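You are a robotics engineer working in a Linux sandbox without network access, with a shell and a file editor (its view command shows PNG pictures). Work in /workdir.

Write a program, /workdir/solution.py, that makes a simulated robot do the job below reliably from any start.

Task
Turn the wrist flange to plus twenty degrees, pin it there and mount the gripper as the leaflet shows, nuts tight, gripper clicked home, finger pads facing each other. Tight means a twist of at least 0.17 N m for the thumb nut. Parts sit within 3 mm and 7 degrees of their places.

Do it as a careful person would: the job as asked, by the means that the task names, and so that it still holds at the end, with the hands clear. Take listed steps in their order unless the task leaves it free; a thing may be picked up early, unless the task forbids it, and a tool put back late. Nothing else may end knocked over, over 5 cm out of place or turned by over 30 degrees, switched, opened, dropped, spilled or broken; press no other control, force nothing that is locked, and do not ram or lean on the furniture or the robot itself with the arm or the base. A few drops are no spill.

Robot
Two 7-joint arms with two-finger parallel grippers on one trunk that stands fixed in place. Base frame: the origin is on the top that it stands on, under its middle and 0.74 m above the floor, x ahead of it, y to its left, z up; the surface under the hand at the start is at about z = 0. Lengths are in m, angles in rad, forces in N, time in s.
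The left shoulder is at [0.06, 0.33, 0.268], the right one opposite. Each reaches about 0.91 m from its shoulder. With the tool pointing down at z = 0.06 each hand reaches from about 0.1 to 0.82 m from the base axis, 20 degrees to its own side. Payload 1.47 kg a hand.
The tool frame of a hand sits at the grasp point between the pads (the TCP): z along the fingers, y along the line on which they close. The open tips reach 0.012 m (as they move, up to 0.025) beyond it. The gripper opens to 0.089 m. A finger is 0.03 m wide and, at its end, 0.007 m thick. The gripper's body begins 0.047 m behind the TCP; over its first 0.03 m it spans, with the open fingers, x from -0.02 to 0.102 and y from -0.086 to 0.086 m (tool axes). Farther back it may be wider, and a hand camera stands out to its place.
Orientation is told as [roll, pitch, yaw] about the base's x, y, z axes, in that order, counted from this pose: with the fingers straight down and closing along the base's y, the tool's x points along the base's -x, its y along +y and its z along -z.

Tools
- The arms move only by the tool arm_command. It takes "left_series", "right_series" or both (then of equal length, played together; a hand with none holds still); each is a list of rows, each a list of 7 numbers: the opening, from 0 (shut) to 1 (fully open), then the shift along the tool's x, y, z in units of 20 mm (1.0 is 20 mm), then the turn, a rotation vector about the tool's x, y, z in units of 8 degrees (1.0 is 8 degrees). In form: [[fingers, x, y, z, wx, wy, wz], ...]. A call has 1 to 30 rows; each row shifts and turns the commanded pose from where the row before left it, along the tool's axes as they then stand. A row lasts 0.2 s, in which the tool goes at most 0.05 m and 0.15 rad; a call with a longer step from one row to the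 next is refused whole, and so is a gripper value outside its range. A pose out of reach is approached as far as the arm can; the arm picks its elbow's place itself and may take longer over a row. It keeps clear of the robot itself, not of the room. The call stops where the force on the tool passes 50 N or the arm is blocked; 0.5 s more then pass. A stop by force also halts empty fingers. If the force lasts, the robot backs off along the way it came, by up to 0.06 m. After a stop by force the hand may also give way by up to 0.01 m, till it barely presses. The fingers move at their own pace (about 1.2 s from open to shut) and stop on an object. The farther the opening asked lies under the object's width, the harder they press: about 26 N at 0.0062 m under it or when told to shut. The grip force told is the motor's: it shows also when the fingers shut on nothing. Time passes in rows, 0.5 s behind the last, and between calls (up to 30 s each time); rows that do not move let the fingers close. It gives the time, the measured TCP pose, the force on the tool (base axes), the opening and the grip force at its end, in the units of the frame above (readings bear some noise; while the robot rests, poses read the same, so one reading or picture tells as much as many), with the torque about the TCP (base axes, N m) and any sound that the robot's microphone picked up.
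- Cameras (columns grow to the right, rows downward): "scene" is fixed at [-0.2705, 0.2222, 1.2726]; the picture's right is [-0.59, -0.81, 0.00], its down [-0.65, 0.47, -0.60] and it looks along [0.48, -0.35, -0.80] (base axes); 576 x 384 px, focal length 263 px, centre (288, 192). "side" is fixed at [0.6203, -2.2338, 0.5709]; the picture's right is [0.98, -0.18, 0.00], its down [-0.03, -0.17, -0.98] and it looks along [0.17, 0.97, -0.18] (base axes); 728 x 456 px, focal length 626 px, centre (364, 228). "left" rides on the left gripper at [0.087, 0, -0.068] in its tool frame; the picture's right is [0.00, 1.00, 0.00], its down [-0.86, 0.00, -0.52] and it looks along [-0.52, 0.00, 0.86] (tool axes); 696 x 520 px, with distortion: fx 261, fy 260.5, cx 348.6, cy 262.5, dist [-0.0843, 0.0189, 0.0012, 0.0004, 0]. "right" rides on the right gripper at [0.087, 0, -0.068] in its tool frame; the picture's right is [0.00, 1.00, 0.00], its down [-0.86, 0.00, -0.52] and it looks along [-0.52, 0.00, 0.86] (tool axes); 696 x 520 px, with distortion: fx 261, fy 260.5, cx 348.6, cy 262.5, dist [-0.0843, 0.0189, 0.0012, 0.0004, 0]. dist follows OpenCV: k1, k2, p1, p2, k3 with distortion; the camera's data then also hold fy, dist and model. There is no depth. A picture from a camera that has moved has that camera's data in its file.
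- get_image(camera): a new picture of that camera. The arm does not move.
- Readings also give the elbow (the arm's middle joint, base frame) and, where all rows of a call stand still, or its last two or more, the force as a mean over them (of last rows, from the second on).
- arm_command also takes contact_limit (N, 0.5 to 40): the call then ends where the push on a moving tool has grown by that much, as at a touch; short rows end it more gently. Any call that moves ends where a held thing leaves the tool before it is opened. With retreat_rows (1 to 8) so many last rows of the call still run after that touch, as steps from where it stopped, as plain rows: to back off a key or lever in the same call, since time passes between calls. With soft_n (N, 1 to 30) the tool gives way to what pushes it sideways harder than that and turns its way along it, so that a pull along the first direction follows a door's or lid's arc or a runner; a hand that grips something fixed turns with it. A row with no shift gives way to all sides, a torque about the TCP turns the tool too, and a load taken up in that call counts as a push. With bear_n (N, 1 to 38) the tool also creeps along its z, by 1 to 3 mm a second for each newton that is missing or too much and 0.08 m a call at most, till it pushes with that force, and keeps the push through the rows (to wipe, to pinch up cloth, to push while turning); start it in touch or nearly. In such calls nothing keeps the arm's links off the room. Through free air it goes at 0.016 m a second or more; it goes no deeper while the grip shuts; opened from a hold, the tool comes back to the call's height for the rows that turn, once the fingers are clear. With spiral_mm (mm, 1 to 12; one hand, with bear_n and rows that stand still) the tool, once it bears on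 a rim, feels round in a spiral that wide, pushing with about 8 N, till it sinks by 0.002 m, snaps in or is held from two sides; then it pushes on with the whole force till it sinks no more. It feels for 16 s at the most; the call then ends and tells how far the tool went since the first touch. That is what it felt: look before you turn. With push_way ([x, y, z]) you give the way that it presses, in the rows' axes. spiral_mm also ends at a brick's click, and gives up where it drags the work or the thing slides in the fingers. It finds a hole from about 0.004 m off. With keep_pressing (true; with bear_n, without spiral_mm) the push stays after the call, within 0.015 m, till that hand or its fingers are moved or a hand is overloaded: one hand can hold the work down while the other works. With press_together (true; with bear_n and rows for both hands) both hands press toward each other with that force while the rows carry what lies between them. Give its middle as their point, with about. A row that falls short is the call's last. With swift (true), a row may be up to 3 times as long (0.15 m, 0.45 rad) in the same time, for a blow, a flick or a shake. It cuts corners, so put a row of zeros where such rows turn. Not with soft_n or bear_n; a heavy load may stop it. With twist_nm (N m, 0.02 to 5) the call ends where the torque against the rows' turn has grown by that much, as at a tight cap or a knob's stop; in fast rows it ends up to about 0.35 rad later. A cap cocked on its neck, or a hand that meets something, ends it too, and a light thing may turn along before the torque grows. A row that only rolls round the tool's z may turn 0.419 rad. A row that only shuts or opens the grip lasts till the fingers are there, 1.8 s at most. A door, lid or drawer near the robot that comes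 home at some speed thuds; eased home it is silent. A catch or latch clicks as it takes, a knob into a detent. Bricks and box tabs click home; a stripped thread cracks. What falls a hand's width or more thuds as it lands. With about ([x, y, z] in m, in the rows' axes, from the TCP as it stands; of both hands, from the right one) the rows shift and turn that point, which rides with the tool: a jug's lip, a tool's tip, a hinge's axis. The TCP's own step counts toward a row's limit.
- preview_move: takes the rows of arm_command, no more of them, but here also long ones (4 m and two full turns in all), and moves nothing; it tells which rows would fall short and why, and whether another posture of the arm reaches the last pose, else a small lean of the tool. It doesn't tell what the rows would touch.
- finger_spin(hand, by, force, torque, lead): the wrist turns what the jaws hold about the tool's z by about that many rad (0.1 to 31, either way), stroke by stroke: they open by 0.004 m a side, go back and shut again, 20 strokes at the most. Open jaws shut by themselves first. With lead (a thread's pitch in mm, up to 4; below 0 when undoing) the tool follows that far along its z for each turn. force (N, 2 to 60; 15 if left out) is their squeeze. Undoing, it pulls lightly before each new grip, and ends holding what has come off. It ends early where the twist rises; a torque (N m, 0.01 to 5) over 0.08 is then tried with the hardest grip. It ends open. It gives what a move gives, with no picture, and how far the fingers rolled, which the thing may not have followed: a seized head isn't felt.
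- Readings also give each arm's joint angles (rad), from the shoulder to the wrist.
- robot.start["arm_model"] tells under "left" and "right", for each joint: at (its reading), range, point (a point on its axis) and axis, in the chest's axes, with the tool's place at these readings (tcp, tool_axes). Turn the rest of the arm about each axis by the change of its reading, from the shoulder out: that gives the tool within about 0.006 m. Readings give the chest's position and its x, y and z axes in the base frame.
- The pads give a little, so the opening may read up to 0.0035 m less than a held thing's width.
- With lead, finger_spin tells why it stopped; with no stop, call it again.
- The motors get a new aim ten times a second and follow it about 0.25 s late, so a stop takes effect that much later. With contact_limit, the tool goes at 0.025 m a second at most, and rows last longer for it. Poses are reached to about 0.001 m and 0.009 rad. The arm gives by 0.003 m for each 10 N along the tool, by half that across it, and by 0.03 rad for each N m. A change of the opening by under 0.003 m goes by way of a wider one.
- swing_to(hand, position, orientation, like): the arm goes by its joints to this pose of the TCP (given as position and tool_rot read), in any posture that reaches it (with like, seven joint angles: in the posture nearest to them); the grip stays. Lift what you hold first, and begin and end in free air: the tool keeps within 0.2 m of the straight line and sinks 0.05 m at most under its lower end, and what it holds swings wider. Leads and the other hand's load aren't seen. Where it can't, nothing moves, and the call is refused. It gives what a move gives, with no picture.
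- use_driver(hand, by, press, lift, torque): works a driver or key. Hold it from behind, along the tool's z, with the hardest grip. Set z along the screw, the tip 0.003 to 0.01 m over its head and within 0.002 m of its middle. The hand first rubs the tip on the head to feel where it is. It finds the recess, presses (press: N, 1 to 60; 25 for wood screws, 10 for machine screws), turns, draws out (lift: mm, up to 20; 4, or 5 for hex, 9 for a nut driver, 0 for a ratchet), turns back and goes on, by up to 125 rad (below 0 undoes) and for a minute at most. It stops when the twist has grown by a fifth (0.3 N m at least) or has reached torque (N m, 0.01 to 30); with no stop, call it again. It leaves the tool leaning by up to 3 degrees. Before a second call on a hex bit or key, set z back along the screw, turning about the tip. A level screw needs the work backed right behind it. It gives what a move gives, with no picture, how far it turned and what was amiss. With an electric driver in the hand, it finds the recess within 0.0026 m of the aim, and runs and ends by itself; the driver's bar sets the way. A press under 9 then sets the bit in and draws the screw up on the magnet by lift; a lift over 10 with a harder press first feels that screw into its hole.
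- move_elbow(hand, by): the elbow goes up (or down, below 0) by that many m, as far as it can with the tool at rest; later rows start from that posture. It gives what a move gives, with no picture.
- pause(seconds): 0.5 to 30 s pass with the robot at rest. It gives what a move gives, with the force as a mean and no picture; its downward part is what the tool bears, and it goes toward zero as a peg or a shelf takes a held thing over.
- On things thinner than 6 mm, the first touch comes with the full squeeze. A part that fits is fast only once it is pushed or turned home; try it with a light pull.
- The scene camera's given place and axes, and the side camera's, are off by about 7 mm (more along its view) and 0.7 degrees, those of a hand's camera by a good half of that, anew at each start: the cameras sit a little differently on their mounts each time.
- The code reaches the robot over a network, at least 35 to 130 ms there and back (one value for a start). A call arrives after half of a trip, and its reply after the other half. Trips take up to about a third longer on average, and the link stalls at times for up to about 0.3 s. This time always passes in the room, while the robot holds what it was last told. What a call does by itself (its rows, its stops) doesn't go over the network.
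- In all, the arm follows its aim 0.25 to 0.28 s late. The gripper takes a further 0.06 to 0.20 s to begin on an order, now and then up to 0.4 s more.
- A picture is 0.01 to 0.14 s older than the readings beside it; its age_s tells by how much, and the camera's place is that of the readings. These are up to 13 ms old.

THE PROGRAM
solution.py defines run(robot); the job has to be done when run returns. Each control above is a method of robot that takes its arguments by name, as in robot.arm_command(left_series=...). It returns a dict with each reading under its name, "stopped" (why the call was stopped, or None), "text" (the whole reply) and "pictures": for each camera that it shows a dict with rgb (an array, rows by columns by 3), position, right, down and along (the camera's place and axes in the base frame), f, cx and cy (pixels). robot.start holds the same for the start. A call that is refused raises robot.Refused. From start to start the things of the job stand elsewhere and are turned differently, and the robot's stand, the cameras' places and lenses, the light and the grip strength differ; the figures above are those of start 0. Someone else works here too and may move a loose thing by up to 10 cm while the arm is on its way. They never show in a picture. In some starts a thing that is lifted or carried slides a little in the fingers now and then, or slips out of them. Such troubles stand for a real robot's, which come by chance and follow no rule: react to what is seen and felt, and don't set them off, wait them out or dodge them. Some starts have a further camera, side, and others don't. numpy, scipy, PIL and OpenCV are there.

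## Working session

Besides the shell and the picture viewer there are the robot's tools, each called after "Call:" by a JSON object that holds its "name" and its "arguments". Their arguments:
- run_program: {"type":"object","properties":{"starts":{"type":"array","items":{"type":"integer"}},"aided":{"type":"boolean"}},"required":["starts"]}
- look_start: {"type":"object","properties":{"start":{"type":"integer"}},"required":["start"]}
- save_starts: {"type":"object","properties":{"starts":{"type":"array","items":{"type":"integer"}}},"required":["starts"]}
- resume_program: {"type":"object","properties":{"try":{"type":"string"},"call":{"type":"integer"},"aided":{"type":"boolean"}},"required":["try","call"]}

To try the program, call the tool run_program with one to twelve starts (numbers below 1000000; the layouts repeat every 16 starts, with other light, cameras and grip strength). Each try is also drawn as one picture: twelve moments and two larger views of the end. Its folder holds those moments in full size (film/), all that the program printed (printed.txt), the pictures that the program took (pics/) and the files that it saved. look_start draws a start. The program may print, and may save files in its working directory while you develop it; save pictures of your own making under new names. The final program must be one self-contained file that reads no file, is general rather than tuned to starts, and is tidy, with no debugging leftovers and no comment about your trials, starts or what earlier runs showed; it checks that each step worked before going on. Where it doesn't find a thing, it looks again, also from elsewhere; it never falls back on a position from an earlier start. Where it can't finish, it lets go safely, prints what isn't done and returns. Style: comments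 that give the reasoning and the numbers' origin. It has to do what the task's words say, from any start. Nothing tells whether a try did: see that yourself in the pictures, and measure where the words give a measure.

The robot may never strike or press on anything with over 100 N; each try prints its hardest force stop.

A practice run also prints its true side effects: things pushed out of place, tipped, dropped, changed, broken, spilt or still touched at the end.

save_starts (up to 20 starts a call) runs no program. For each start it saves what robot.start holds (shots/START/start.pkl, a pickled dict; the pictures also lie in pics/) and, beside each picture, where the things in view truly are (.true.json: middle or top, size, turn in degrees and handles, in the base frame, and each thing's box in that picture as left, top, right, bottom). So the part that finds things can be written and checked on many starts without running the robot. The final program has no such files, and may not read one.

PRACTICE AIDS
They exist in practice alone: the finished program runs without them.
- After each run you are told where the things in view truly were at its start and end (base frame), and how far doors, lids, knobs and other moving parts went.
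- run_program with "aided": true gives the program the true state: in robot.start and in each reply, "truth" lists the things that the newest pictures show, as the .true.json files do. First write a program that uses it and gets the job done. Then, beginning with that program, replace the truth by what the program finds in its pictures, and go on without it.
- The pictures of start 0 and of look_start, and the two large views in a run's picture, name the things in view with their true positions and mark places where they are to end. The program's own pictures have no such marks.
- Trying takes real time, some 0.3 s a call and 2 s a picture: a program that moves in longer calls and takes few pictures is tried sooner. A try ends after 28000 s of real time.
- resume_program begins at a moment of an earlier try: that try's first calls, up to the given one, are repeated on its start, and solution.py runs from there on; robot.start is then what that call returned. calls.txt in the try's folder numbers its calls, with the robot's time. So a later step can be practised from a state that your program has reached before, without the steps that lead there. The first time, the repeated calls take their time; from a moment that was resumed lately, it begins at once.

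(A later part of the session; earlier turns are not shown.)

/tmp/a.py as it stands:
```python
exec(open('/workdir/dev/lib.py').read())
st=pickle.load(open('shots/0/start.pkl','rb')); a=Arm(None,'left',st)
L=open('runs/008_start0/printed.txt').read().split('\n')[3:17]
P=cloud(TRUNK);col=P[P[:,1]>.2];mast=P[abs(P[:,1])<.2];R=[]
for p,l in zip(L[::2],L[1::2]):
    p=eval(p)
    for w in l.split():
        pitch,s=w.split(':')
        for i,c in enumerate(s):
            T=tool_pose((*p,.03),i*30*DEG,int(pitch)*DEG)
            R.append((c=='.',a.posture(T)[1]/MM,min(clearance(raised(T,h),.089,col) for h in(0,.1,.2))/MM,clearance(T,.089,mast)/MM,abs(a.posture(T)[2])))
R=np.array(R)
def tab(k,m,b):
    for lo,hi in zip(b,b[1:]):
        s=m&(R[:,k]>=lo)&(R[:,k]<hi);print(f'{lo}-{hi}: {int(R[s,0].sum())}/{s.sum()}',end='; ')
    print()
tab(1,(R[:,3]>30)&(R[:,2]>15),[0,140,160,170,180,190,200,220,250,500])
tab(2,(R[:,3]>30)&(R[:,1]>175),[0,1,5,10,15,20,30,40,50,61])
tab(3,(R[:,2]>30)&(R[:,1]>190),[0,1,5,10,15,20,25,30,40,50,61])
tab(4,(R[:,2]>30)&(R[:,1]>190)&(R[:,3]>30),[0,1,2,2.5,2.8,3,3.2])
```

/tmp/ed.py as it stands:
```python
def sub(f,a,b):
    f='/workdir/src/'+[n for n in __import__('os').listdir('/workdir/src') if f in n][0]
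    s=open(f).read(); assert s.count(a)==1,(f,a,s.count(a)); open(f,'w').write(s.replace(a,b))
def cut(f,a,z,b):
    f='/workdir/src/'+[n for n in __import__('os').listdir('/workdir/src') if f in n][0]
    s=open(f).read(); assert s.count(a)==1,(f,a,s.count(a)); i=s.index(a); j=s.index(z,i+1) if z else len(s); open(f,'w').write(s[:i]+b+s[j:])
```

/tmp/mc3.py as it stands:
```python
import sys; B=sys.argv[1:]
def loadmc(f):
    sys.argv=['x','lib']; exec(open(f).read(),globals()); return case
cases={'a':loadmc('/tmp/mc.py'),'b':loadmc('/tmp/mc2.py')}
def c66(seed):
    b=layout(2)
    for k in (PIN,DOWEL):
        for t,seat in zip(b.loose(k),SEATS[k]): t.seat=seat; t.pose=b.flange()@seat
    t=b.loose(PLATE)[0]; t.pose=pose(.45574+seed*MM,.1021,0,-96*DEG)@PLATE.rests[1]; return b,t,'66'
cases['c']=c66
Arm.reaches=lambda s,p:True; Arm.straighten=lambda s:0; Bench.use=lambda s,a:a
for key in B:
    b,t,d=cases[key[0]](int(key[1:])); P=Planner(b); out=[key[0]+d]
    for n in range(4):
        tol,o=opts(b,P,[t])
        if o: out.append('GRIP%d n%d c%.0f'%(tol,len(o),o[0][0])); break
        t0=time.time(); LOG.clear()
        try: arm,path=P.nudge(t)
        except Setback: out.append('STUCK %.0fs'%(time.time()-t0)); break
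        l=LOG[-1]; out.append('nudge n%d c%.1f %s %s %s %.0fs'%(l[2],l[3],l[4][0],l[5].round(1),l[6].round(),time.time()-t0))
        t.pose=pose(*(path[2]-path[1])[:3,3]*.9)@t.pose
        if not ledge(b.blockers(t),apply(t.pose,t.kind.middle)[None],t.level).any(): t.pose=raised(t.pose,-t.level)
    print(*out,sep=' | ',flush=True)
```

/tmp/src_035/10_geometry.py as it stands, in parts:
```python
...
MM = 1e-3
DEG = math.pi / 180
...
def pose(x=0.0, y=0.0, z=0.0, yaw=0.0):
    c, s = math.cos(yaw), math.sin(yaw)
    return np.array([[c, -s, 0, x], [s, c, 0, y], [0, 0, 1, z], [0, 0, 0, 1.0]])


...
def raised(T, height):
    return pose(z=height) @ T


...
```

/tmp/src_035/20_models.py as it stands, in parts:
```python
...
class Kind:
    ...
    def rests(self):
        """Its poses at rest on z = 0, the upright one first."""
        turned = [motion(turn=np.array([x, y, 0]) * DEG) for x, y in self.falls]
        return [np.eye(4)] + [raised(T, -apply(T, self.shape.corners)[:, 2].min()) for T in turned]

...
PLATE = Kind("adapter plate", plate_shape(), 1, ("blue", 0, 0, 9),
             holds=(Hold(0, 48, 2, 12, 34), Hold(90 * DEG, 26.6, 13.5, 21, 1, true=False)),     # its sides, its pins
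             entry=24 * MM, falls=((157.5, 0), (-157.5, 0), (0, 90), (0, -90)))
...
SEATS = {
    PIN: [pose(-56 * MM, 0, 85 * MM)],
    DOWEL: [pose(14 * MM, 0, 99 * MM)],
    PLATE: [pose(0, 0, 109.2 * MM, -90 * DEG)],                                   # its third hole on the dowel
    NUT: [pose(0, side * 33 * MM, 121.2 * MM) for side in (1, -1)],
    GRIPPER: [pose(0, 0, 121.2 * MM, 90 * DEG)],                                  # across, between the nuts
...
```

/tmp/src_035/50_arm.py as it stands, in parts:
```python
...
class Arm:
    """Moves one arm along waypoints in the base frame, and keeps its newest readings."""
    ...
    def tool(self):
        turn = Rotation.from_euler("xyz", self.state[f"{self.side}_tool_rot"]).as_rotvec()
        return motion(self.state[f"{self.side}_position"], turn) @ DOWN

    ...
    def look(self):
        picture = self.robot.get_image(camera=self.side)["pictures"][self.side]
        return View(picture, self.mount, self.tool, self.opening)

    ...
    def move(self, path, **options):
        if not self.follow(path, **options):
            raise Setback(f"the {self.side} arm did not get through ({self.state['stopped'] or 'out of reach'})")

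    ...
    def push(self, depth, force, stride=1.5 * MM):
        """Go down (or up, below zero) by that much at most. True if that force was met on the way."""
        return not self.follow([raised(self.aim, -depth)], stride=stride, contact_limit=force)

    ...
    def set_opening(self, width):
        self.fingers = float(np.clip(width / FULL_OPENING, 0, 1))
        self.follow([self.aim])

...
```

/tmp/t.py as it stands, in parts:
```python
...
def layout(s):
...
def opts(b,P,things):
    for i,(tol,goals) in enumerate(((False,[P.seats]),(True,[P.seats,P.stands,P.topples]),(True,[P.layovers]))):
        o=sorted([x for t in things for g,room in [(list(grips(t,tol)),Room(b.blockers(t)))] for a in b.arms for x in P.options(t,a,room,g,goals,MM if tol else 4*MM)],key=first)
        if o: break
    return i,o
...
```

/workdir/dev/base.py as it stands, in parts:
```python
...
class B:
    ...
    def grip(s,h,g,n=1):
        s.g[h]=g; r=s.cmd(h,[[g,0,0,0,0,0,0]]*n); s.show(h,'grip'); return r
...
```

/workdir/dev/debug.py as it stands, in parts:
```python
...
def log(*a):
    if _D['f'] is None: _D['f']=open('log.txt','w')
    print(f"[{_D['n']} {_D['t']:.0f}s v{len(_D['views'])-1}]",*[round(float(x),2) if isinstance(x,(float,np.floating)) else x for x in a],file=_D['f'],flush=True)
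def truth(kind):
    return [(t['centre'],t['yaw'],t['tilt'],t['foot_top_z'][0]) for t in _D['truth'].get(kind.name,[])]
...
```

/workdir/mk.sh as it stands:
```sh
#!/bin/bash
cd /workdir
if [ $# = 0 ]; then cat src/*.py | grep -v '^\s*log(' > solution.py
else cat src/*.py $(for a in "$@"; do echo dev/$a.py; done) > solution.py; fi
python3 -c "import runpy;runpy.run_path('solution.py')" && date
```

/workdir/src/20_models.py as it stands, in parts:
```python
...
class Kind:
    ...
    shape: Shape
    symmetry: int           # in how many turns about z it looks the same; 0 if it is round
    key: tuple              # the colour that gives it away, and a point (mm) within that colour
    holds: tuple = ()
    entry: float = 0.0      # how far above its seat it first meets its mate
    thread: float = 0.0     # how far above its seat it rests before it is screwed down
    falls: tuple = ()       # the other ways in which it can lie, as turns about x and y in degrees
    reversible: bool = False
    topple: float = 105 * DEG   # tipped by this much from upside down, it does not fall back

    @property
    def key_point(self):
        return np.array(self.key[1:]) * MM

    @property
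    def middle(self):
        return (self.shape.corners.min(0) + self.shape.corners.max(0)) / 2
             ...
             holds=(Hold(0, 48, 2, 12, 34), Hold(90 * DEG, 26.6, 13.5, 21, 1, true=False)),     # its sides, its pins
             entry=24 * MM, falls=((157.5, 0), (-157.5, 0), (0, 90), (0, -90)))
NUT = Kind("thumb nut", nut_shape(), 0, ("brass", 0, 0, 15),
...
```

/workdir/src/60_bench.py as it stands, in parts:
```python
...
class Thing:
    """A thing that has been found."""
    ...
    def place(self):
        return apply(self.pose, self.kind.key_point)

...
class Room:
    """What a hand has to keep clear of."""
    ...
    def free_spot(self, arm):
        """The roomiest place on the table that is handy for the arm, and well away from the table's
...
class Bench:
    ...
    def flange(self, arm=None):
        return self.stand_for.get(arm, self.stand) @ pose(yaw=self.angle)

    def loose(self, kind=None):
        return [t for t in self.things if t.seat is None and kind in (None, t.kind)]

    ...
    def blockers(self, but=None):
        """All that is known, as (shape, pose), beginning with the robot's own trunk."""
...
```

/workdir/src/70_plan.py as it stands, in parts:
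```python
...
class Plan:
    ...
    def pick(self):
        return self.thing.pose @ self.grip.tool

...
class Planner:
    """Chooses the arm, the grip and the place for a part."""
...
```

```bash
cd /workdir; cat /tmp/l.sh; cat /tmp/sum.sh; ls runs | tail -12; cat dev/tip.py; cat dev/debug.py; cat dev/resume.py; cat dev/probe.py
```

```text
#!/bin/bash
# run from to [width]
grep -vE 'found|candidate|confirm|preview every|sightings|in hand|calib|angle' /workdir/runs/$1/log.txt | awk -v a=$2 -v b=$3 '{n=substr($1,2)+0} n>=a&&n<=b' | sed 's/true None//; s/held None//; s/; the commanded pose is now the measured one//; s/approached as far as the arm can//; s/arm_command//; s/ (0, 0)$//; s/  */ /g' | uniq | cut -c1-${4:-190}
#!/bin/bash
for d in /workdir/runs/$1_start*; do echo "== $(basename $d)"; grep -E 'SETBACK [^t]|SETBACK the [^lr]|SETBACK thi|examine|pull False|DONE|DROP |left the tool|out of reach|leant|blocked|passed its' $d/log.txt | sed 's/; the commanded pose is now the measured one//; s/approached as far as the arm can//; s/ true None//' | cut -c1-${2:-170}; grep -v '^Setback\|^The gripper is' $d/printed.txt | cut -c1-100| head -8; done
035_start80
036_start66
037_start1600
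037_start1602
037_start1603
037_start1605
037_start1606
037_start1607
037_start1609
037_start1611
037_start1613
037_start1615
_carry=Job.carry; _init=Job.__init__
def _jinit(s,robot):
    _init(s,robot)
    s.rng=np.random.default_rng(_SEED+int(abs(robot.start['left_position'][1]*1e4+robot.start['pictures']['left']['f']*100)))
    ks=[PIN,PLATE,NUT,GRIPPER,FINGER,FINGER]
    s.drops=[DOWEL]+[ks[i] for i in s.rng.choice(6,2,replace=False)]
    log('DROPS',[k.name for k in s.drops])
def _jcarry(s,plan):
    if plan.thing.kind not in s.drops or plan.seat is None or plan.thing.pose[2,2]<.99: return _carry(s,plan)
    arm=plan.arm; room=Room(s.bench.blockers(plan.thing)); k=plan.thing.kind
    for i in range(3000):
        d=s.rng.normal(0,.05,2); xy=plan.thing.pose[:2,3]+d
        if norm(room.points[:,:2]-xy).min()<(.05 if k in (PLATE,GRIPPER) else .025): continue
        a=s.rng.uniform(0,6.3); ang=s.rng.uniform(*((60,80) if k in(PLATE,NUT,GRIPPER) else (25,45)))*DEG
        T=pose(*xy,0,s.rng.uniform(0,6.3))@motion(turn=(ang*math.cos(a),ang*math.sin(a),0))
        T=raised(T,s.rng.uniform(.03,.08)-Thing(k,T).level)@plan.grip.tool
        if room.strain(arm,T,plan.grip.opening,.015)<4 and arm.reaches(arm.route(arm.aim,T)): break
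    else: return _carry(s,plan)
    s.drops.remove(k)
    arm.travel(T); log('DROP',k.name,T[:3,3]/MM); arm.set_opening(plan.grip.width+10*MM); arm.set_opening(0)
    raise Setback('induced')
Job.__init__=_jinit; Job.carry=_jcarry; _SEED=1; TRIES=9
def peek(arm): return ''


# ---- development harness ----
import pickle, time
cv2.setNumThreads(1)
np.set_printoptions(precision=2,suppress=True,linewidth=200)
_D={'truth':{}, 'views':[], 't':0, 'f':None,'n':0}
def log(*a):
    if _D['f'] is None: _D['f']=open('log.txt','w')
    print(f"[{_D['n']} {_D['t']:.0f}s v{len(_D['views'])-1}]",*[round(float(x),2) if isinstance(x,(float,np.floating)) else x for x in a],file=_D['f'],flush=True)
def truth(kind):
    return [(t['centre'],t['yaw'],t['tilt'],t['foot_top_z'][0]) for t in _D['truth'].get(kind.name,[])]
def truth_angle(): return [t['now'] for t in _D['truth'].get('wrist flange',[])]
def off(kind,T,axes=None):
    ts=_D['truth'].get(kind.name,[])
    if not ts: return None
    c=kind.shape.corners; c=apply(T,(c.min(0)+c.max(0))/2); t=min(ts,key=lambda t:norm(t['centre']-c)); d=t['centre']-c
    if axes is not None: d=d@axes[:3,:3]
    return '%s y%.0f t%s'%(np.round(d/MM,1),wrap(t['yaw']-yaw_of(T)/DEG,360/kind.symmetry) if kind.symmetry else 0,t['tilt'])
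def _note(r):
    new={}
    for t in r.get('truth') or []: new.setdefault(t['name'],[]).append(t)
    _D['truth'].update(new); _D['fresh']=new
class _Spy:
    def __init__(s,r): s._r=r; s.start=r.start; s.Refused=r.Refused; _note(r.start)
    def __getattr__(s,n):
        def f(**k):
            _D['n']+=1
            r=getattr(s._r,n)(**k); _note(r); _D['t']=r.get('time',_D['t'])
            if n not in('get_image','preview_move'):
                ex=[l for l in r['text'].split('\n') if not l.startswith(('left_','right_','chest','head pan','time','stops so','left joints allow','right joints allow')) and 'changed by as much' not in l]
                if ex: log('   >',n,' | '.join(ex)[:500])
            return r
        return f
_vi=View.__init__
def _vinit(s,picture,mount,tool,opening):
    _vi(s,picture,mount,tool,opening); s.no=len(_D['views'])
    _D['views'].append(dict(cam={k:v for k,v in picture.items() if k!='rgb'},png=cv2.imencode('.png',picture['rgb'][:,:,::-1])[1],mount=mount,tool=tool,opening=opening,truth=dict(_D['truth']),fresh=_D['fresh'],call=_D['n']))
View.__init__=_vinit
_run=run
def run(robot):
    t0=time.time();c0=time.process_time()
    try: _run(_Spy(robot))
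    finally:
        ms=[]
        for v in _D['views']:
            if v['mount'] not in ms: ms.append(v['mount'])
            v['error']=v['mount'].error; v['mount']=ms.index(v['mount'])
        pickle.dump(_D['views'],open('views.pk','wb')); log('real',time.time()-t0,'cpu',time.process_time()-c0)
def peek(arm):
    if _D['truth']: arm.look()
    return ''
def _rebuild(robot,run,mounted):
    j=Job(robot); b=j.bench
    ds=pickle.load(open(f'/workdir/runs/{run}/views.pk','rb'))[:18]
    keep=Arm.follow,Arm.straighten,Arm.look
    def fol(s,path,*a,**k): s.aim=[s.aim,*path][-1]; return True
    def look(s):
        d=ds.pop(0); return View(dict(d['cam'],rgb=cv2.imdecode(d['png'],1)[:,:,::-1].copy()),s.mount,d['tool'],d['opening'])
    Arm.follow,Arm.straighten,Arm.look=fol,lambda s:None,look
    b.get_bearings(); Arm.follow,Arm.straighten,Arm.look=keep
    for a in b.arms: a.aim=a.tool
    b.angle=TARGET_ANGLE
    for k in list(SEATS)[:mounted]:
        for t,seat in zip(b.loose(k),SEATS[k]): t.seat=seat; t.pose=b.flange()@seat
    return j
def _run(robot):
    j=_rebuild(robot,'035_start66',2); b=j.bench; b.things.remove(b.loose(PLATE)[0])
    b.arms.sort(key=lambda a:a.side!='left')
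    print(j.attempt(j.mount,PLATE))
```

```bash
cd /workdir; for r in 1605 1611 1606; do echo == $r; grep -n -E "plate|SETBACK|LOST|TIP|tip" runs/037_start$r/log.txt | grep -v sightings | cut -c1-230 | head -22; done
```

```text
== 1605
1:[0 0s v-1] DROPS ['dowel', 'thumb nut', 'adapter plate']
5:[42 74s v17]   candidate adapter plate 0.9 [339.98 316.76   0.  ] 93.64 1.0
6:[42 74s v17] found adapter plate [339.98 316.76   0.  ] true [0.  0.2 0.5] y0 t0
26:[60 123s v20] confirm adapter plate [-0.43  0.23] -0.27 0.91 1 true [0.4 0.  0.5] y1 t0
44:[81 159s v24] confirm adapter plate [0.29 0.23] 0.2 0.93 1 true [ 0.2 -0.2  0.5] y0 t0
54:[93 178s v25] SETBACK induced [ 0.7   0.15 -0.27  2.33  0.54  1.12 -3.06]
55:[94 180s v25] LOST [([0.343, 0.261, 0.004], 92.0, 90, -0.001)]
56:[112 212s v33] confirm adapter plate [-0.24 -0.27] 0.11 0.9 1 true [0.4 0.1 0.5] y0 t0
81:[145 296s v42] SETBACK the dowel was not found [-0.45 -1.1   1.17  2.87  1.06  1.23  1.13]
82:[171 338s v54] confirm adapter plate [-0.04  0.18] -0.08 0.89 1 true [ 0.4 -0.1  0.5] y0 t0
104:[203 430s v62] confirm adapter plate [ 0.1  -0.41] -0.01 0.93 1 true [0.3 0.3 0.5] y0 t0
115:[225 470s v66] SETBACK the dowel had to be set down for another grip [-1.03 -1.09  1.49  2.58  1.23  1.21  1.03]
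132:[247 521s v70] plan adapter plate 11 left 3.68 twist 1.68 -0.21 lean 0.08 0.08 open 60.0 0.29 True (0, 0)
134:[251 529s v71] confirm adapter plate [-0.02 -0.05] 0.06 0.93 1 true [0.4 0.3 0.5] y0 t0
135:[253 531s v72] confirm adapter plate [ 0.07 -0.6 ] -0.03 0.89 1 true [0.3 0.9 0.5] y0 t0
136:[253 531s v72] confirm adapter plate [-0.03  0.14] -0.01 0.9 1 true [0.3 0.8 0.5] y0 t0
140:[260 544s v72] DROP adapter plate [338.59 355.88 118.67]
141:[262 547s v72] SETBACK induced [-0.71  0.35  0.3   2.14  0.3   1.64 -0.09]
142:[263 550s v72] LOST [([0.324, 0.362, 0.011], 13.0, 158, -0.008)]
153:[291 626s v83] examine adapter plate [0.49, 0.82, 0.85, 0.2, 0.2, 0.12, 0.48] [323.79 358.84  20.28] [ 0.   -0.38 -0.92] true [ 1.1 -0.8  0.4] y1 t158
154:[291 626s v83] plan adapter plate 32 left 12.5 twist 0.06 -2.09 lean 37.5 67.5 open 63.83 0.53 False (0, 0)
156:[295 644s v84] confirm adapter plate [0.55 0.05] 0.13 0.93 1 true [ 0.5 -0.8  0.4] y0 t158
== 1611
1:[0 0s v-1] DROPS ['dowel', 'adapter plate', 'gripper finger']
5:[41 74s v17]   candidate adapter plate 0.88 [311.93  91.32   0.  ] 72.5 1.0
6:[41 74s v17] found adapter plate [311.93  91.32   0.  ] true [-0.9 -0.3  0.5] y1 t0
26:[58 124s v20] confirm adapter plate [-0.32 -1.23] -0.1 0.92 1 true [-0.6  0.9  0.5] y1 t0
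42:[82 178s v24] confirm adapter plate [0.45 1.82] 0.12 0.91 1 true [-1.1 -0.9  0.5] y0 t0
52:[93 195s v25] SETBACK induced [ 0.74  0.38  0.32  2.05  0.27  1.43 -1.44]
53:[94 198s v25] LOST [([0.156, -0.012, 0.004], -87.0, 90, -0.002)]
54:[112 229s v33] confirm adapter plate [-0.41 -0.97] -0.16 0.87 1 true [-0.7  0.1  0.5] y1 t0
84:[148 344s v41] SETBACK the dowel had to be set down for another grip [ 0.65 -0.11 -0.22  2.7  -0.04  0.55 -1.87]
106:[180 417s v48] SETBACK the dowel does not show where it was put [ 0.92 -0.53 -0.01  2.71  0.01  0.94 -1.93]
124:[204 468s v52] plan adapter plate 12 left 3.94 twist 2.02 -0.02 lean 0.08 0.08 open 60.0 0.29 True (0, 0)
126:[207 474s v53] confirm adapter plate [ 0.   -0.04] 0.17 0.93 1 true [-0.7  0.1  0.5] y0 t0
128:[209 477s v54] confirm adapter plate [-0.25 -0.43] 0.01 0.88 1 true [-0.4  0.5  0.5] y0 t0
129:[209 477s v54] confirm adapter plate [0.08 0.11] -0.02 0.9 1 true [-0.5  0.4  0.5] y0 t0
133:[216 490s v54] DROP adapter plate [296.55 132.14 115.59]
134:[218 493s v54] SETBACK induced [ 0.52  0.33 -0.58  2.54  1.14  1.68 -0.92]
135:[219 495s v54] LOST [([0.278, 0.137, 0.011], -92.0, 158, -0.008)]
146:[248 562s v65] examine adapter plate [0.52, 0.86, 0.83, 0.27, 0.25, 0.67] [282.38 136.25  20.28] [ 0.    0.38 -0.92] true [-0.4  0.6  0.4] y-0 t158
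147:[248 562s v65] plan adapter plate 60 left 12.51 twist 1.7 -1.86 lean 37.5 67.5 open 63.83 0.53 False (0, 0)
150:[252 587s v66] confirm adapter plate [0.1  0.66] 0.19 0.95 1 true [-0.5 -0.   0.4] y-0 t158
151:[254 590s v67] confirm adapter plate [-0.13 -0.96] 0.28 0.84 1 true [-0.3  1.   0.4] y-1 t158
152:[254 590s v67] confirm adapter plate [0.08 0.16] -0.24 0.87 1 true [-0.4  0.8  0.4] y-0 t158
== 1606
5:[41 71s v17]   candidate adapter plate 0.89 [304.65 -48.13   0.  ] -127.98 1.0
6:[41 71s v17] found adapter plate [304.65 -48.13   0.  ] true [0.3 0.1 0.5] y-0 t0
28:[61 126s v20] confirm adapter plate [-0.63  0.09] -0.02 0.93 1 true [1.  0.  0.5] y0 t0
55:[94 181s v25] SETBACK induced [-0.36  0.1   0.29  2.37  0.37  1.16  1.73]
56:[95 184s v25] LOST [([0.314, 0.229, 0.004], 133.0, 90, -0.002)]
57:[113 213s v33] confirm adapter plate [0.81 0.52] -0.02 0.79 1 true [ 0.2 -0.5  0.5] y0 t0
83:[149 318s v41] SETBACK the dowel had to be set down for another grip [-0.95 -0.29  0.67  2.83  0.33  0.57  1.67]
100:[175 386s v45] plan adapter plate 17 left 3.86 twist -1.24 -0.45 lean 0.08 0.08 open 60.0 0.29 True (0, 0)
102:[179 390s v46] confirm adapter plate [-0.64 -0.07] 0.02 0.93 1 true [ 0.8 -0.4  0.5] y0 t0
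105:[181 392s v47] confirm adapter plate [ 0.59 -0.06] -0.01 0.89 1 true [ 0.2 -0.3  0.5] y0 t0
106:[181 392s v47] confirm adapter plate [-0.25  0.07] 0.05 0.9 1 true [ 0.5 -0.4  0.5] y-0 t0
110:[187 402s v47] SETBACK the left arm did not get through (stopped in row 13 (left hand): the held thing left the tool; the commanded pose is now the measured one) [ 0.41 -0.22  0.51  2.38  0.13  0.96 -1.03]
111:[188 404s v47] LOST [([0.268, -0.02, 0.011], -131.0, 158, -0.008)]
122:[215 473s v58] examine adapter plate [0.5, 0.91, 0.89, 0.27, 0.28, 0.7] [271.19 -22.95  20.28] [ 0.    0.38 -0.92] true [-0.2  0.3  0.4] y0 t158
123:[217 508s v58] plan adapter plate 27 left 14.63 twist -0.98 -1.88 lean 37.5 67.5 open 63.83 1.84 False (0, 0)
125:[220 514s v59] confirm adapter plate [-0.87 -0.52] -0.29 0.89 1 true [0.7 0.8 0.4] y1 t158
126:[222 517s v60] confirm adapter plate [0.83 0.11] 0.0 0.86 1 true [-0.1  0.7  0.4] y1 t158
127:[222 517s v60] confirm adapter plate [-0.24  0.3 ] 0.11 0.83 1 true [0.1 0.4 0.4] y0 t158
133:[243 557s v63] examine adapter plate [0.89, 0.59, 0.58, 0.21, 0.21] [319.48 449.44   0.  ] [0. 0. 1.] true [0.5 0.6 0.5] y-0 t0
134:[243 557s v63] SETBACK the adapter plate had to be set down for another grip [-1.77 -1.55  1.26  2.67  1.28  1.69  0.94]
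135:[244 564s v63] plan adapter plate 12 left 3.72 twist 1.86 -0.45 lean 0.08 0.08 open 60.0 0.29 True (0, 0)
137:[247 566s v64] confirm adapter plate [0.19 0.14] 0.04 0.82 1 true [0.3 0.4 0.5] y-0 t0
```

```bash
cd /workdir; /tmp/l.sh 037_start1605 291 325 220; echo; /tmp/l.sh 037_start1611 248 280 220; cat /tmp/v.py; grep -n "" runs/037_start1605/calls.txt | sed -n 300,312p | cut -c1-250
```

```text
[291 626s v83] examine adapter plate [0.49, 0.82, 0.85, 0.2, 0.2, 0.12, 0.48] [323.79 358.84 20.28] [ 0. -0.38 -0.92] true [ 1.1 -0.8 0.4] y1 t158
[291 626s v83] plan adapter plate 32 left 12.5 twist 0.06 -2.09 lean 37.5 67.5 open 63.83 0.53 False
[301 652s v85] gripped 27.0 48.7 48.0 [0.3 0.3 0.6] [ 0.28 -0.31 1.49] [-0.77 0.33 0.61 2.38 -0.14 1.16 0.2 ]
[317 686s v88] examine adapter plate [0.24, 0.26, 0.26, 0.34, 0.34, 0.29] [330.47 399.97 45. ] [1. 0. 0.] true [-15.7 15.8 -21. ] y90 t90
[317 686s v88] SETBACK the adapter plate had to be set down for another grip [-1.48 -1.68 1.21 2.79 1.26 1.79 0.93]

[248 562s v65] examine adapter plate [0.52, 0.86, 0.83, 0.27, 0.25, 0.67] [282.38 136.25 20.28] [ 0. 0.38 -0.92] true [-0.4 0.6 0.4] y-0 t158
[248 562s v65] plan adapter plate 60 left 12.51 twist 1.7 -1.86 lean 37.5 67.5 open 63.83 0.53 False
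[258 596s v67] gripped 27.2 48.7 48.0 [-0.2 -1. 0.7] [-0.31 -0.13 -0.01] [ 0.07 -0.11 0.38 2.92 1.57 0.63 0.54]
[275 632s v70] examine adapter plate [0.22, 0.26, 0.25, 0.37, 0.37, 0.3, 0.31] [337.02 188.96 45. ] [-1. 0. 0.] true [-16.8 14. -21. ] y-90 t90
[275 632s v70] SETBACK the adapter plate had to be set down for another grip [ 0.34 -0.39 0.2 2.8 0.11 0.73 1.82]
exec(open('/workdir/dev/lib.py').read())
# usage: run x y z half views...
run=sys.argv[1]; c=np.array(sys.argv[2:5],float); h=float(sys.argv[5]); vs=load(run); ims=[]
for i in map(int,sys.argv[6:]):
    v=vs[i]; p=v.project(c[None])[0]; r=h*v.focal[0]/norm(v.camera[:3,3]-c); k=200/r
    im=cv2.warpAffine(((v.raw[:,:,::-1]/255.)**.8*255).astype(np.uint8),np.array([[k,0,200-k*p[0]],[0,k,200-k*p[1]]]),(400,400),flags=cv2.INTER_CUBIC)
    cv2.putText(im,str(v.no),(3,14),0,.5,(0,255,255),1); ims.append(im)
sheet(ims,min(3,len(ims)))
300:300 650.3 s arm_command
301:301 652.2 s arm_command
302:302 653.4 s arm_command
303:303 659.6 s arm_command
304:304 661.0 s arm_command
305:305 664.8 s arm_command
306:306 666.0 s arm_command
307:307 668.4 s arm_command
308:308 670.0 s arm_command
309:309 670.1 s preview_move
310:310 674.3 s arm_command
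311:311 674.4 s get_image
312:312 674.5 s preview_move
```

```bash
cd /workdir; python3 /tmp/v.py 037_start1605 0.315 0.416 0.02 0.09 86 87 88
```

```text
(no output)
```

View /workdir/v/a.png

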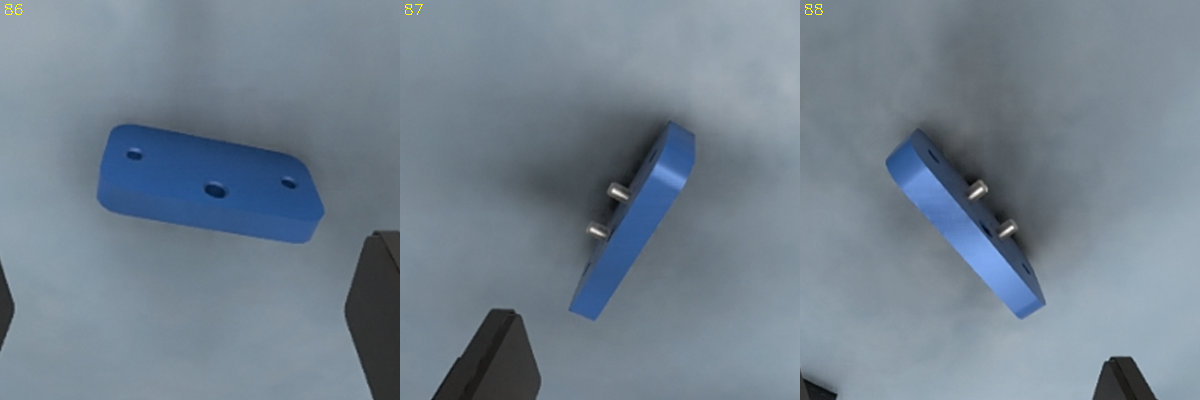

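```bash
cd /workdir; cat > dev/probe2.py <<'E'
def _run(robot):
    a=Arm(robot,'left',[]); a.fingers=0
    def snap(t):
        a.look(); log(t,a.tool[:3,3]/MM,a.tool[:3,2],a.opening/MM,a.force,truth(PLATE))
    snap('start')
    a.push(.03,3); snap('pushed')
    a.set_opening(63.83*MM); snap('open')
    for i in range(3):
        a.move([raised(a.aim,.025)],stride=.01); snap('up')
E
./mk.sh debug probe2
```

```text
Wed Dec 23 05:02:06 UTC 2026
```

Call:
{"name": "resume_program", "arguments": {"try": "037_start1605", "call": 304, "aided": true}}

```text
start 1605: the program ran to its end; ended at 670 s after 11 calls; force stops 0; side effects: none; picture: runs/038_start1605/film.png
truly, at the start (base frame, m): index pin middle [0.368, 0.178, 0.024], turned 86.0 degrees; dowel middle [0.271, 0.183, 0.033], turned -96.0 degrees; adapter plate middle [0.34, 0.317, 0.011], turned 94.0 degrees; gripper finger middle [0.27, -0.199, 0.024], turned 169.0 degrees; gripper finger middle [0.402, -0.113, 0.024], turned 164.0 degrees; thumb nut middle [0.083, 0.063, 0.01], turned 11.0 degrees; thumb nut middle [0.12, 0.11, 0.01], turned 159.0 degrees; air gripper middle [0.362, 0.059, 0.03], turned -61.0 degrees; wrist flange middle [0.227, 0.06, 0.102], turned to -0.0 degrees (shut -45.0, open 45.0); leaflet middle [0.546, 0.096, 0.133], turned -92.0 degrees; pin block middle [0.274, 0.203, 0.015], turned -96.0 degrees
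truly, at the end (base frame, m): index pin middle [0.177, 0.041, 0.109], turned 58.0 degrees; dowel middle [0.243, 0.065, 0.11], turned -40.0 degrees; adapter plate middle [0.309, 0.409, 0.024], turned 152.0 degrees; gripper finger middle [0.27, -0.199, 0.024], turned 169.0 degrees; gripper finger middle [0.402, -0.113, 0.024], turned 164.0 degrees; thumb nut middle [0.083, 0.063, 0.01], turned 11.0 degrees; thumb nut middle [0.12, 0.11, 0.01], turned 159.0 degrees; air gripper middle [0.362, 0.059, 0.03], turned -61.0 degrees; pin block middle [0.273, 0.203, 0.015], turned -97.0 degrees; wrist flange middle [0.227, 0.059, 0.102], turned to 20.2 degrees (shut -45.0, open 45.0); leaflet middle [0.546, 0.096, 0.133], turned -92.0 degrees
truly, parts that move: wrist flange turns from -45 (shut) to 45 (open) degrees: -0 at the start, -0 to 20.5 on the way, 20.2 at the end
```

```bash
cd /workdir; cut -c1-250 runs/038_start1605/log.txt; python3 /tmp/v.py 038_start1605 0.32 0.41 0.04 0.08 0 1 2 3 4 5
```

```text
[1 0s v0] start [304.2 389.3  68.2] [ 0.55 -0.74 -0.38] 48.7 [-1.3  0.  -0.5] [([0.317, 0.374, 0.069], 128.0, 76, 0.021)]
[3 665s v1] pushed [304.  390.7  46.6] [ 0.55 -0.74 -0.38] 48.7 [-0.2  0.6  0.8] [([0.317, 0.376, 0.047], 128.0, 76, -0.001)]
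[5 666s v2] open [304.  390.6  46.5] [ 0.55 -0.74 -0.38] 63.1 [ 0.9  0.3 -0.1] [([0.309, 0.409, 0.024], 152.0, 90, 0.0)]
[7 668s v3] up [303.3 389.9  71.4] [ 0.55 -0.74 -0.38] 63.1 [ 0.3 -0.2  0.2] [([0.309, 0.409, 0.024], 152.0, 90, 0.0)]
[9 669s v4] up [302.2 390.1  97.2] [ 0.55 -0.74 -0.38] 63.1 [ 0.1 -0.5  0.1] [([0.309, 0.409, 0.024], 152.0, 90, 0.0)]
[11 670s v5] up [302.5 390.4 122.2] [ 0.55 -0.74 -0.38] 63.1 [ 0.4 -0.3  0. ] [([0.309, 0.409, 0.024], 152.0, 90, 0.0)]
[11 670s v5] real 24.88 cpu 0.28
```

View /workdir/v/a.png

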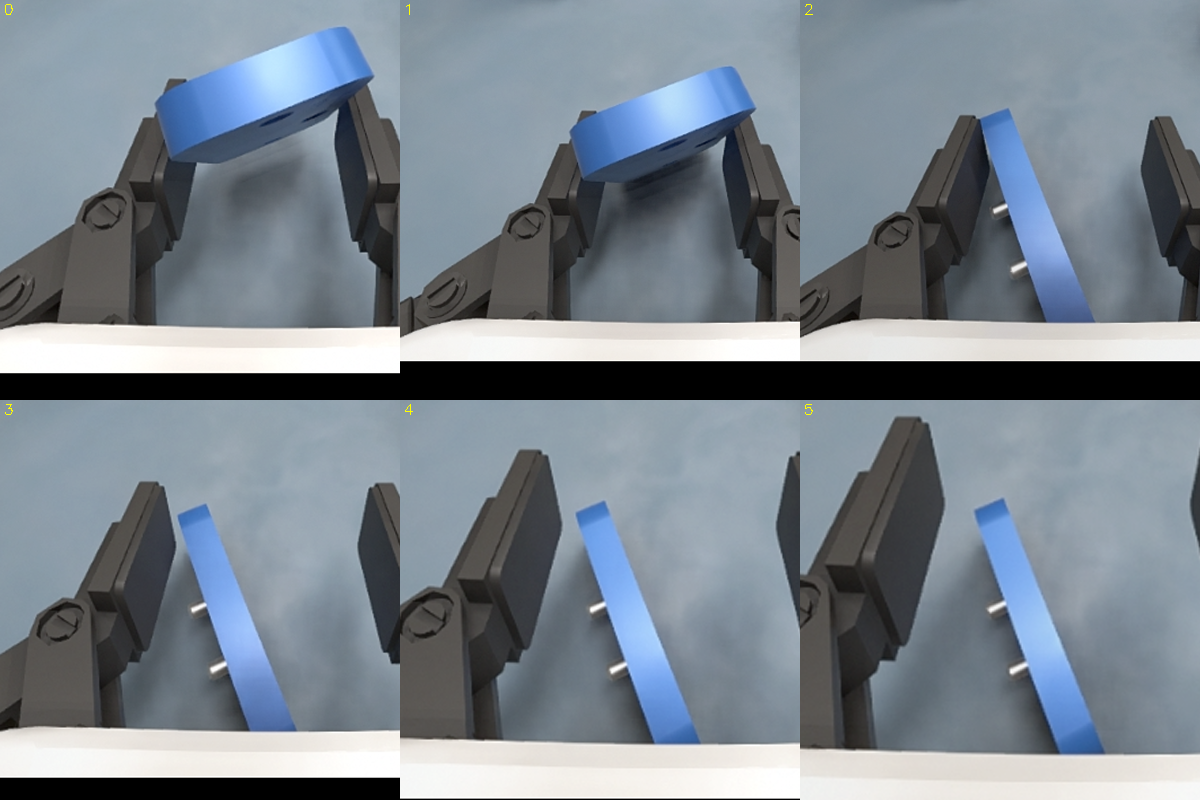

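```bash
cd /workdir; cat /tmp/chain2.py; cat /tmp/chain.py; cat dev/lib.py | head -40; cat /tmp/t.py
```

```text
import sys; C=sys.argv[1:]; sys.argv=['x']
exec(open('/tmp/mc3.py').read())
for L in map(int,C):
 out=[]
 for kind,ri in ((DOWEL,1),(PIN,1),(NUT,2),(GRIPPER,1),(GRIPPER,2),(FINGER,1),(FINGER,3),(FINGER,4)):
  b=layout(L)
  for k,seats in SEATS.items():
    if k is kind: break
    for t,seat in zip(b.loose(k),seats): t.seat=seat; t.pose=b.flange()@seat
  if len(b.loose(kind))>1: t=b.loose(kind)[0]; t.seat=SEATS[kind][L%2]; t.pose=b.flange()@t.seat
  if not b.loose(kind): b.things.append(Thing(kind,pose(.3,.2)))
  t=b.loose(kind)[0]; room=Room(b.blockers(t)); P=Planner(b); r=[]
  for a in b.arms:
    n=0
    for i,yaw in enumerate((0,90,180,270,30,120,210,300,60,150,240,330)):
      c=P.prospect(Thing(kind,pose(*room.free_spot(a),0,yaw*DEG)@kind.rests[ri]),a,room)
      if c<17.9: break
    r.append('%d:%.0f'%(i,c) if c<17.9 else 'XXX')
  out.append(kind.name[-3:]+str(ri)+' '+' '.join(r))
 print(L,*out,sep=' | ',flush=True)
import sys; C=sys.argv[1:]; sys.argv=['x']
exec(open('/tmp/mc3.py').read())
L=int(C[0])
for kind in (PLATE,PIN,DOWEL,NUT,GRIPPER,FINGER):
  b=layout(L)
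  for k,seats in SEATS.items():
    if k is kind: break
    for t,seat in zip(b.loose(k),seats): t.seat=seat; t.pose=b.flange()@seat
  if len(b.loose(kind))>1: t=b.loose(kind)[0]; t.seat=SEATS[kind][L%2]; t.pose=b.flange()@t.seat
  t=b.loose(kind)[0]; spot=Room(b.blockers(t)).free_spot(b.arms[L%2])
  for ri,rest in enumerate(kind.rests):
    if not ri: continue
    for yaw in (20,110)[:1+(kind is PLATE and ri<3)]:
      t.pose=pose(*spot,0,(yaw+70*L)*DEG)@rest; out=[]
      for n in range(3):
        tol,o=opts(b,Planner(b),[t])
        if not o: out.append('NONE'); break
        p=o[0][1]; out.append('%d n%d c%.1f l%.0f,%.0f %s'%(tol,len(o),o[0][0],math.acos(-p.pick[2,2]*.99999)/DEG,math.acos(-p.place[2,2]*.99999)/DEG,'seat' if p.seat is not None else 'T%.1f z%.0f'%(p.end[2,2],p.place[2,3]/MM)))
        if tol<2: break
        t.pose=raised(p.end,-Thing(kind,p.end).level)
      print(L,kind.name,ri,yaw,*out,sep=' | ',flush=True)
import sys,glob,pickle,json,os,time
for f in sorted(glob.glob('/workdir/src/[1-8]*.py')): exec(compile(open(f).read(),f,'exec'))
np.set_printoptions(precision=3,suppress=True,linewidth=160)
def oldview(f,mount,w=.0888):
    d=pickle.load(open(f+'.pkl','rb')); c=dict(d['cam'],rgb=cv2.imread(f+'.png')[:,:,::-1].copy())
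    T=np.eye(4);T[:3,3]=d['pose'][0];T[:3,:3]=d['pose'][1]
    return View(c,mount,T,w)
def overlay(v,items,size=400,pad=1.25,blockers=(),label='',gamma=.8):
    px=np.concatenate([edges_in_view(v,s,T,blockers)[1] for s,T in items])
    al=np.concatenate([v.project(apply(T,s.skin[:,:3])) for s,T in items])
    al=np.clip(al,0,v.size)
    c=(al.min(0)+al.max(0))/2; h=max(20,np.ptp(al,axis=0).max()/2*pad); k=size/2/h
    im=cv2.warpAffine(((v.raw[:,:,::-1]/255.)**gamma*255).astype(np.uint8),np.array([[k,0,size/2-k*c[0]],[0,k,size/2-k*c[1]]]),(size,size),flags=cv2.INTER_CUBIC)
    for p in (px-c)*k+size/2: cv2.circle(im,tuple((p*16).round().astype(int).tolist()),10,(0,255,0),-1,cv2.LINE_AA,4)
    cv2.putText(im,label,(3,12),0,0.4,(0,255,255),1)
    return im
def sheet(ims,cols,f='/workdir/v/a.png'):
    ims=list(ims)
    while len(ims)%cols: ims.append(ims[0]*0)
    cv2.imwrite(f,np.vstack([np.hstack(ims[i:i+cols]) for i in range(0,len(ims),cols)]))
def tune(make,par,views,T,keys=None,rounds=3,blockers=()):
    def score(p):
        s=make(**p);t=0
        for v in views:
            _,px,n,l=edges_in_view(v,s,T,blockers); e=np.maximum(edge_strength(v,px,n,l),0); t+=np.sqrt(e).mean()
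        return t/len(views)
    best=score(par)
    for st in (1,.5,.25)[:rounds]:
        for k in keys or par:
            for sg in(1,-1):
                while True:
                    q=dict(par);q[k]+=sg*st;sc=score(q)
                    if sc<=best: break
                    best,par=sc,q
    print(round(best,3),par); return par
def load(run,err=True,n=None):
    ds=pickle.load(open(f'/workdir/runs/{run}/views.pk','rb')); ms=[Mount(),Mount()]; vs=[]
    for d in ds[:n]:
        v=View(dict(d['cam'],rgb=cv2.imdecode(d['png'],1)[:,:,::-1].copy()),ms[d['mount']],d['tool'],d['opening'])
        if err: v.mount.error=d['error']
exec(open('/workdir/dev/lib.py').read())
class R:
    Refused=Exception
    start=pickle.load(open('/workdir/shots/0/start.pkl','rb'))
def layout(s):
    tr={}
    for f in glob.glob(f'/workdir/shots/{s}/pics/*.true.json'):
        d=json.load(open(f))
        for t in (d if isinstance(d,list) else d.get('things',d)):
            l=tr.setdefault(t['name'],[])
            if not any(u['centre']==t['centre'] for u in l): l.append(t)
    class V: truth=tr
    b=Bench(R); b.stand,b.easel,th=true_scene(V); b.things=[Thing(k,T) for k,T in th]; b.angle=TARGET_ANGLE
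    return b
def desc(c,p,n):
    a=p.arm; room=Room(b.blockers(p.thing))
    return f"{p.thing.kind.name[-6:]} n{n} {a.side[0]} c{c:.1f} g{p.grip.cost:.1f} lean {math.acos(-p.pick[2,2]*.999999)/DEG:.0f},{math.acos(-p.place[2,2]*.999999)/DEG:.0f} tw {a.posture(p.pick)[2]:.1f},{a.posture(p.place)[2]:.1f} room {clearance(p.pick,p.grip.opening,room.points)/MM:.0f},{clearance(p.place,p.grip.opening,room.points)/MM:.0f} op{p.grip.opening/MM:.0f} {'seat' if p.seat is not None else 'TABLE%.1f h%.1f'%(p.end[2,2],Thing(p.thing.kind,p.end).level/MM)}"
def opts(b,P,things):
    for i,(tol,goals) in enumerate(((False,[P.seats]),(True,[P.seats,P.stands,P.topples]),(True,[P.layovers]))):
        o=sorted([x for t in things for g,room in [(list(grips(t,tol)),Room(b.blockers(t)))] for a in b.arms for x in P.options(t,a,room,g,goals,MM if tol else 4*MM)],key=first)
        if o: break
    return i,o
if __name__=='__main__' and sys.argv[1]!='lib':
  for s in map(int,sys.argv[1:]):
    b=layout(s); P=Planner(b); T0=time.time()
    for kind,seats in SEATS.items():
        for _ in seats:
            if not b.loose(kind): continue
            t0=time.time(); tol,o=opts(b,P,b.loose(kind))
            if o and (o[0][0]>(9 if kind is DOWEL else 5) or tol): print(s,tol,desc(*o[0],len(o)),'%.0fs'%(time.time()-t0),flush=True)
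            if not o: print(s,kind.name,'NONE'); continue
            p=o[0][1]; seat=p.seat if p.seat is not None else [q for q in seats if not any(t.seat is q for t in b.things)][0]; p.thing.seat=seat; p.thing.pose=b.flange()@seat
    print(s,'%.0fs'%(time.time()-T0))
```

```bash
cd /workdir; cat src/40_find.py | sed -n 1,229p | grep -n "rests\|def \|symmetry\|turns"; head -30 /tmp/mc.py
```

```text
12:def shades(view, pixels):
20:def table_shade(view):
27:def tints(view, pixels):
32:def shows(colour, tint):
57:def novelty(view, points):
68:def likeness(shape, T, views, blockers, reach=1.5):
84:def slide_to_edges(shape, T, views, blockers, reaches=(5, 4, 3, 2, 1.5, 1.5), turn=10 * DEG):
85:    """The pose, shifted and turned on what it rests on, that the pictures' edges confirm best."""
88:    def moved(x):
95:def lean_to_edges(shape, T, views, blockers):
99:    def moved(x):
107:def plan_view(views, height, colour, blockers):
123:def edge_maps(view):
134:def rough_likeness(shape, T, shifts, views):
138:        def shifted(points):
154:def best_pose(kind, rest, place, views, blockers):
164:    symmetry = kind.symmetry if abs(rest[2, 2]) > 0.999 else 1
166:    for yaw in np.arange(0, 2 * math.pi / symmetry, min(6 * MM / radius, 15 * DEG)) if symmetry else [0.0]:
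174:def ledge(blockers, points, level):
181:def candidates(kind, rests, level, views, blockers):
183:    rests = [raised(rest, level) for rest in rests]
184:    height = np.median([apply(rest, kind.key_point)[2] for rest in rests])
199:        yield max((best_pose(kind, rest, GROUND[own].mean(0), views, blockers) for rest in rests), key=first)
208:def search(kind, views, blockers):
211:    for found in candidates(kind, kind.rests[:1], 0, views, blockers):
219:def find_easel(views, blockers):
import sys; A=sys.argv[1:]; sys.argv=['x','lib']
exec(open('/tmp/t.py').read())
def case(seed):
    rng=np.random.default_rng(seed); s=int(rng.integers(16)); b=layout(s)
    kind=[PIN,DOWEL,NUT,FINGER,PIN,DOWEL,PLATE,GRIPPER][seed%8]
    for k,seats in SEATS.items():
        if k is kind: break
        for t,seat in zip(b.loose(k),seats): t.seat=seat; t.pose=b.flange()@seat
    if not b.loose(kind): b.things.append(Thing(kind,UPRIGHT))
    t=b.loose(kind)[0]; bl=b.blockers(t)
    while True:
        ri=int(rng.integers(1,len(kind.rests))); rest=kind.rests[ri]; level=.008*(rng.random()<.25 and kind not in(PLATE,GRIPPER))
        a=rng.uniform(70,290)*DEG; r=rng.uniform(.04,.115 if kind in(PLATE,GRIPPER) else .1); rel=np.array([r*math.cos(a),r*math.sin(a)])
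        T=b.stand@pose(*rel,level,rng.uniform(0,6.3))@pose(*-apply(rest,kind.middle)[:2])@rest
        pts=apply(T,cloud(kind.shape))+(0,0,.0003)
        if level and (abs(rel)>(.056,.07)).any(): continue
        if not any(sh.contains(apply(inverse(U),pts)).any() for sh,U in bl): break
    t.pose=T; return b,t,f'{seed} L{s} {(b.stand[:2,3]*100).round()} {kind.name[-6:]} r{ri} z{level*1000:.0f} {(rel/MM).round()}'
if A[0]!='lib':
  for seed in map(int,A):
    b,t,d=case(seed); t0=time.time(); tol,o=opts(b,Planner(b),[t])
    print(d,tol,(desc(*o[0],len(o))[7:]+(' SLANT' if any(o[0][1].slant) else '')) if o else 'NONE','%.0fs'%(time.time()-t0),flush=True)
```

```bash
cd /workdir; cp -r src /tmp/src_037; python3 - <<'E'
exec(open('/tmp/ed.py').read())
sub('models',"entry=24 * MM, falls=((157.5, 0), (-157.5, 0), (0, 90), (0, -90)))","entry=24 * MM, falls=((157.5, 0), (-157.5, 0), (0, 90), (0, -90), (90, 0), (-90, 0)))")
sub('models',"topple: float = 105 * DEG   # tipped by this much from upside down, it does not fall back","topple: float = 90 * DEG    # tipped by this much from upside down, it does not fall back")
E
cat > /tmp/chain3.py <<'E'
import sys; C=sys.argv[1:]; sys.argv=['x']
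exec(open('/tmp/mc3.py').read())
for L in map(int,C):
  kind=PLATE; b=layout(L)
  for k,seats in SEATS.items():
    if k is kind: break
    for t,seat in zip(b.loose(k),seats): t.seat=seat; t.pose=b.flange()@seat
  t=b.loose(kind)[0]; spot=Room(b.blockers(t)).free_spot(b.arms[L%2])
  for ri in (1+L%2,5,6):
      t.pose=pose(*spot,0,(20+70*L+40*ri)*DEG)@kind.rests[ri]; out=[]; t0=time.time()
      for n in range(4):
        tol,o=opts(b,Planner(b),[t])
        if not o: out.append('NONE'); break
        p=o[0][1]; out.append('%d n%d %s c%.1f g%.1f w%.0f l%.0f,%.0f %s'%(tol,len(o),p.arm.side[0],o[0][0],p.grip.cost,p.grip.width/MM,math.acos(-p.pick[2,2]*.99999)/DEG,math.acos(-p.place[2,2]*.99999)/DEG,'seat' if p.seat is not None else 'T%.1f z%.0f'%(p.end[2,2],p.place[2,3]/MM)))
        if p.seat is not None or p.end[2,2]>.99: break
        t.pose=raised(p.end,-Thing(kind,p.end).level)
      print(L,ri,*out,'%.0fs'%(time.time()-t0),sep=' | ',flush=True)
E
export OMP_NUM_THREADS=1; (python3 /tmp/chain3.py 5 2 > /tmp/o1 &  python3 /tmp/chain3.py 11 6 > /tmp/o2; wait); cat /tmp/o1 /tmp/o2
```

```text
5 | 2 | 1 n60 r c12.0 g0.4 w48 l23,68 T-0.0 z51 | 1 n1 r c8.3 g0.8 w48 l23,68 T1.0 z25 | 12s
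5 | 5 | 1 n3 r c10.8 g3.2 w27 l30,60 T1.0 z38 | 4s
5 | 6 | 1 n2 r c10.8 g3.2 w27 l30,60 T1.0 z38 | 3s
2 | 1 | 1 n30 l c12.0 g0.4 w48 l23,68 T-0.0 z51 | 1 n5 l c8.3 g0.8 w48 l23,68 T1.0 z25 | 9s
2 | 5 | 1 n5 l c10.8 g3.2 w27 l23,68 T1.0 z36 | 3s
2 | 6 | 1 n2 l c10.7 g3.2 w27 l30,60 T1.0 z38 | 3s
11 | 2 | 1 n60 r c14.4 g2.0 w48 l30,60 T0.2 z50 | NONE | 15s
11 | 5 | 1 n4 l c11.9 g3.2 w27 l23,68 T1.0 z36 | 4s
11 | 6 | 2 n7 r c17.1 g3.4 w27 l0,0 T0.0 z33 | 1 n4 l c11.3 g3.2 w27 l30,60 T1.0 z38 | 24s
6 | 1 | 1 n43 l c12.0 g0.4 w48 l23,68 T-0.0 z51 | 1 n14 l c6.7 g0.6 w48 l0,90 seat | 9s
6 | 5 | 1 n1 l c14.1 g3.2 w27 l23,68 T1.0 z36 | 2s
6 | 6 | 1 n2 l c10.8 g3.2 w27 l30,60 T1.0 z38 | 2s
```

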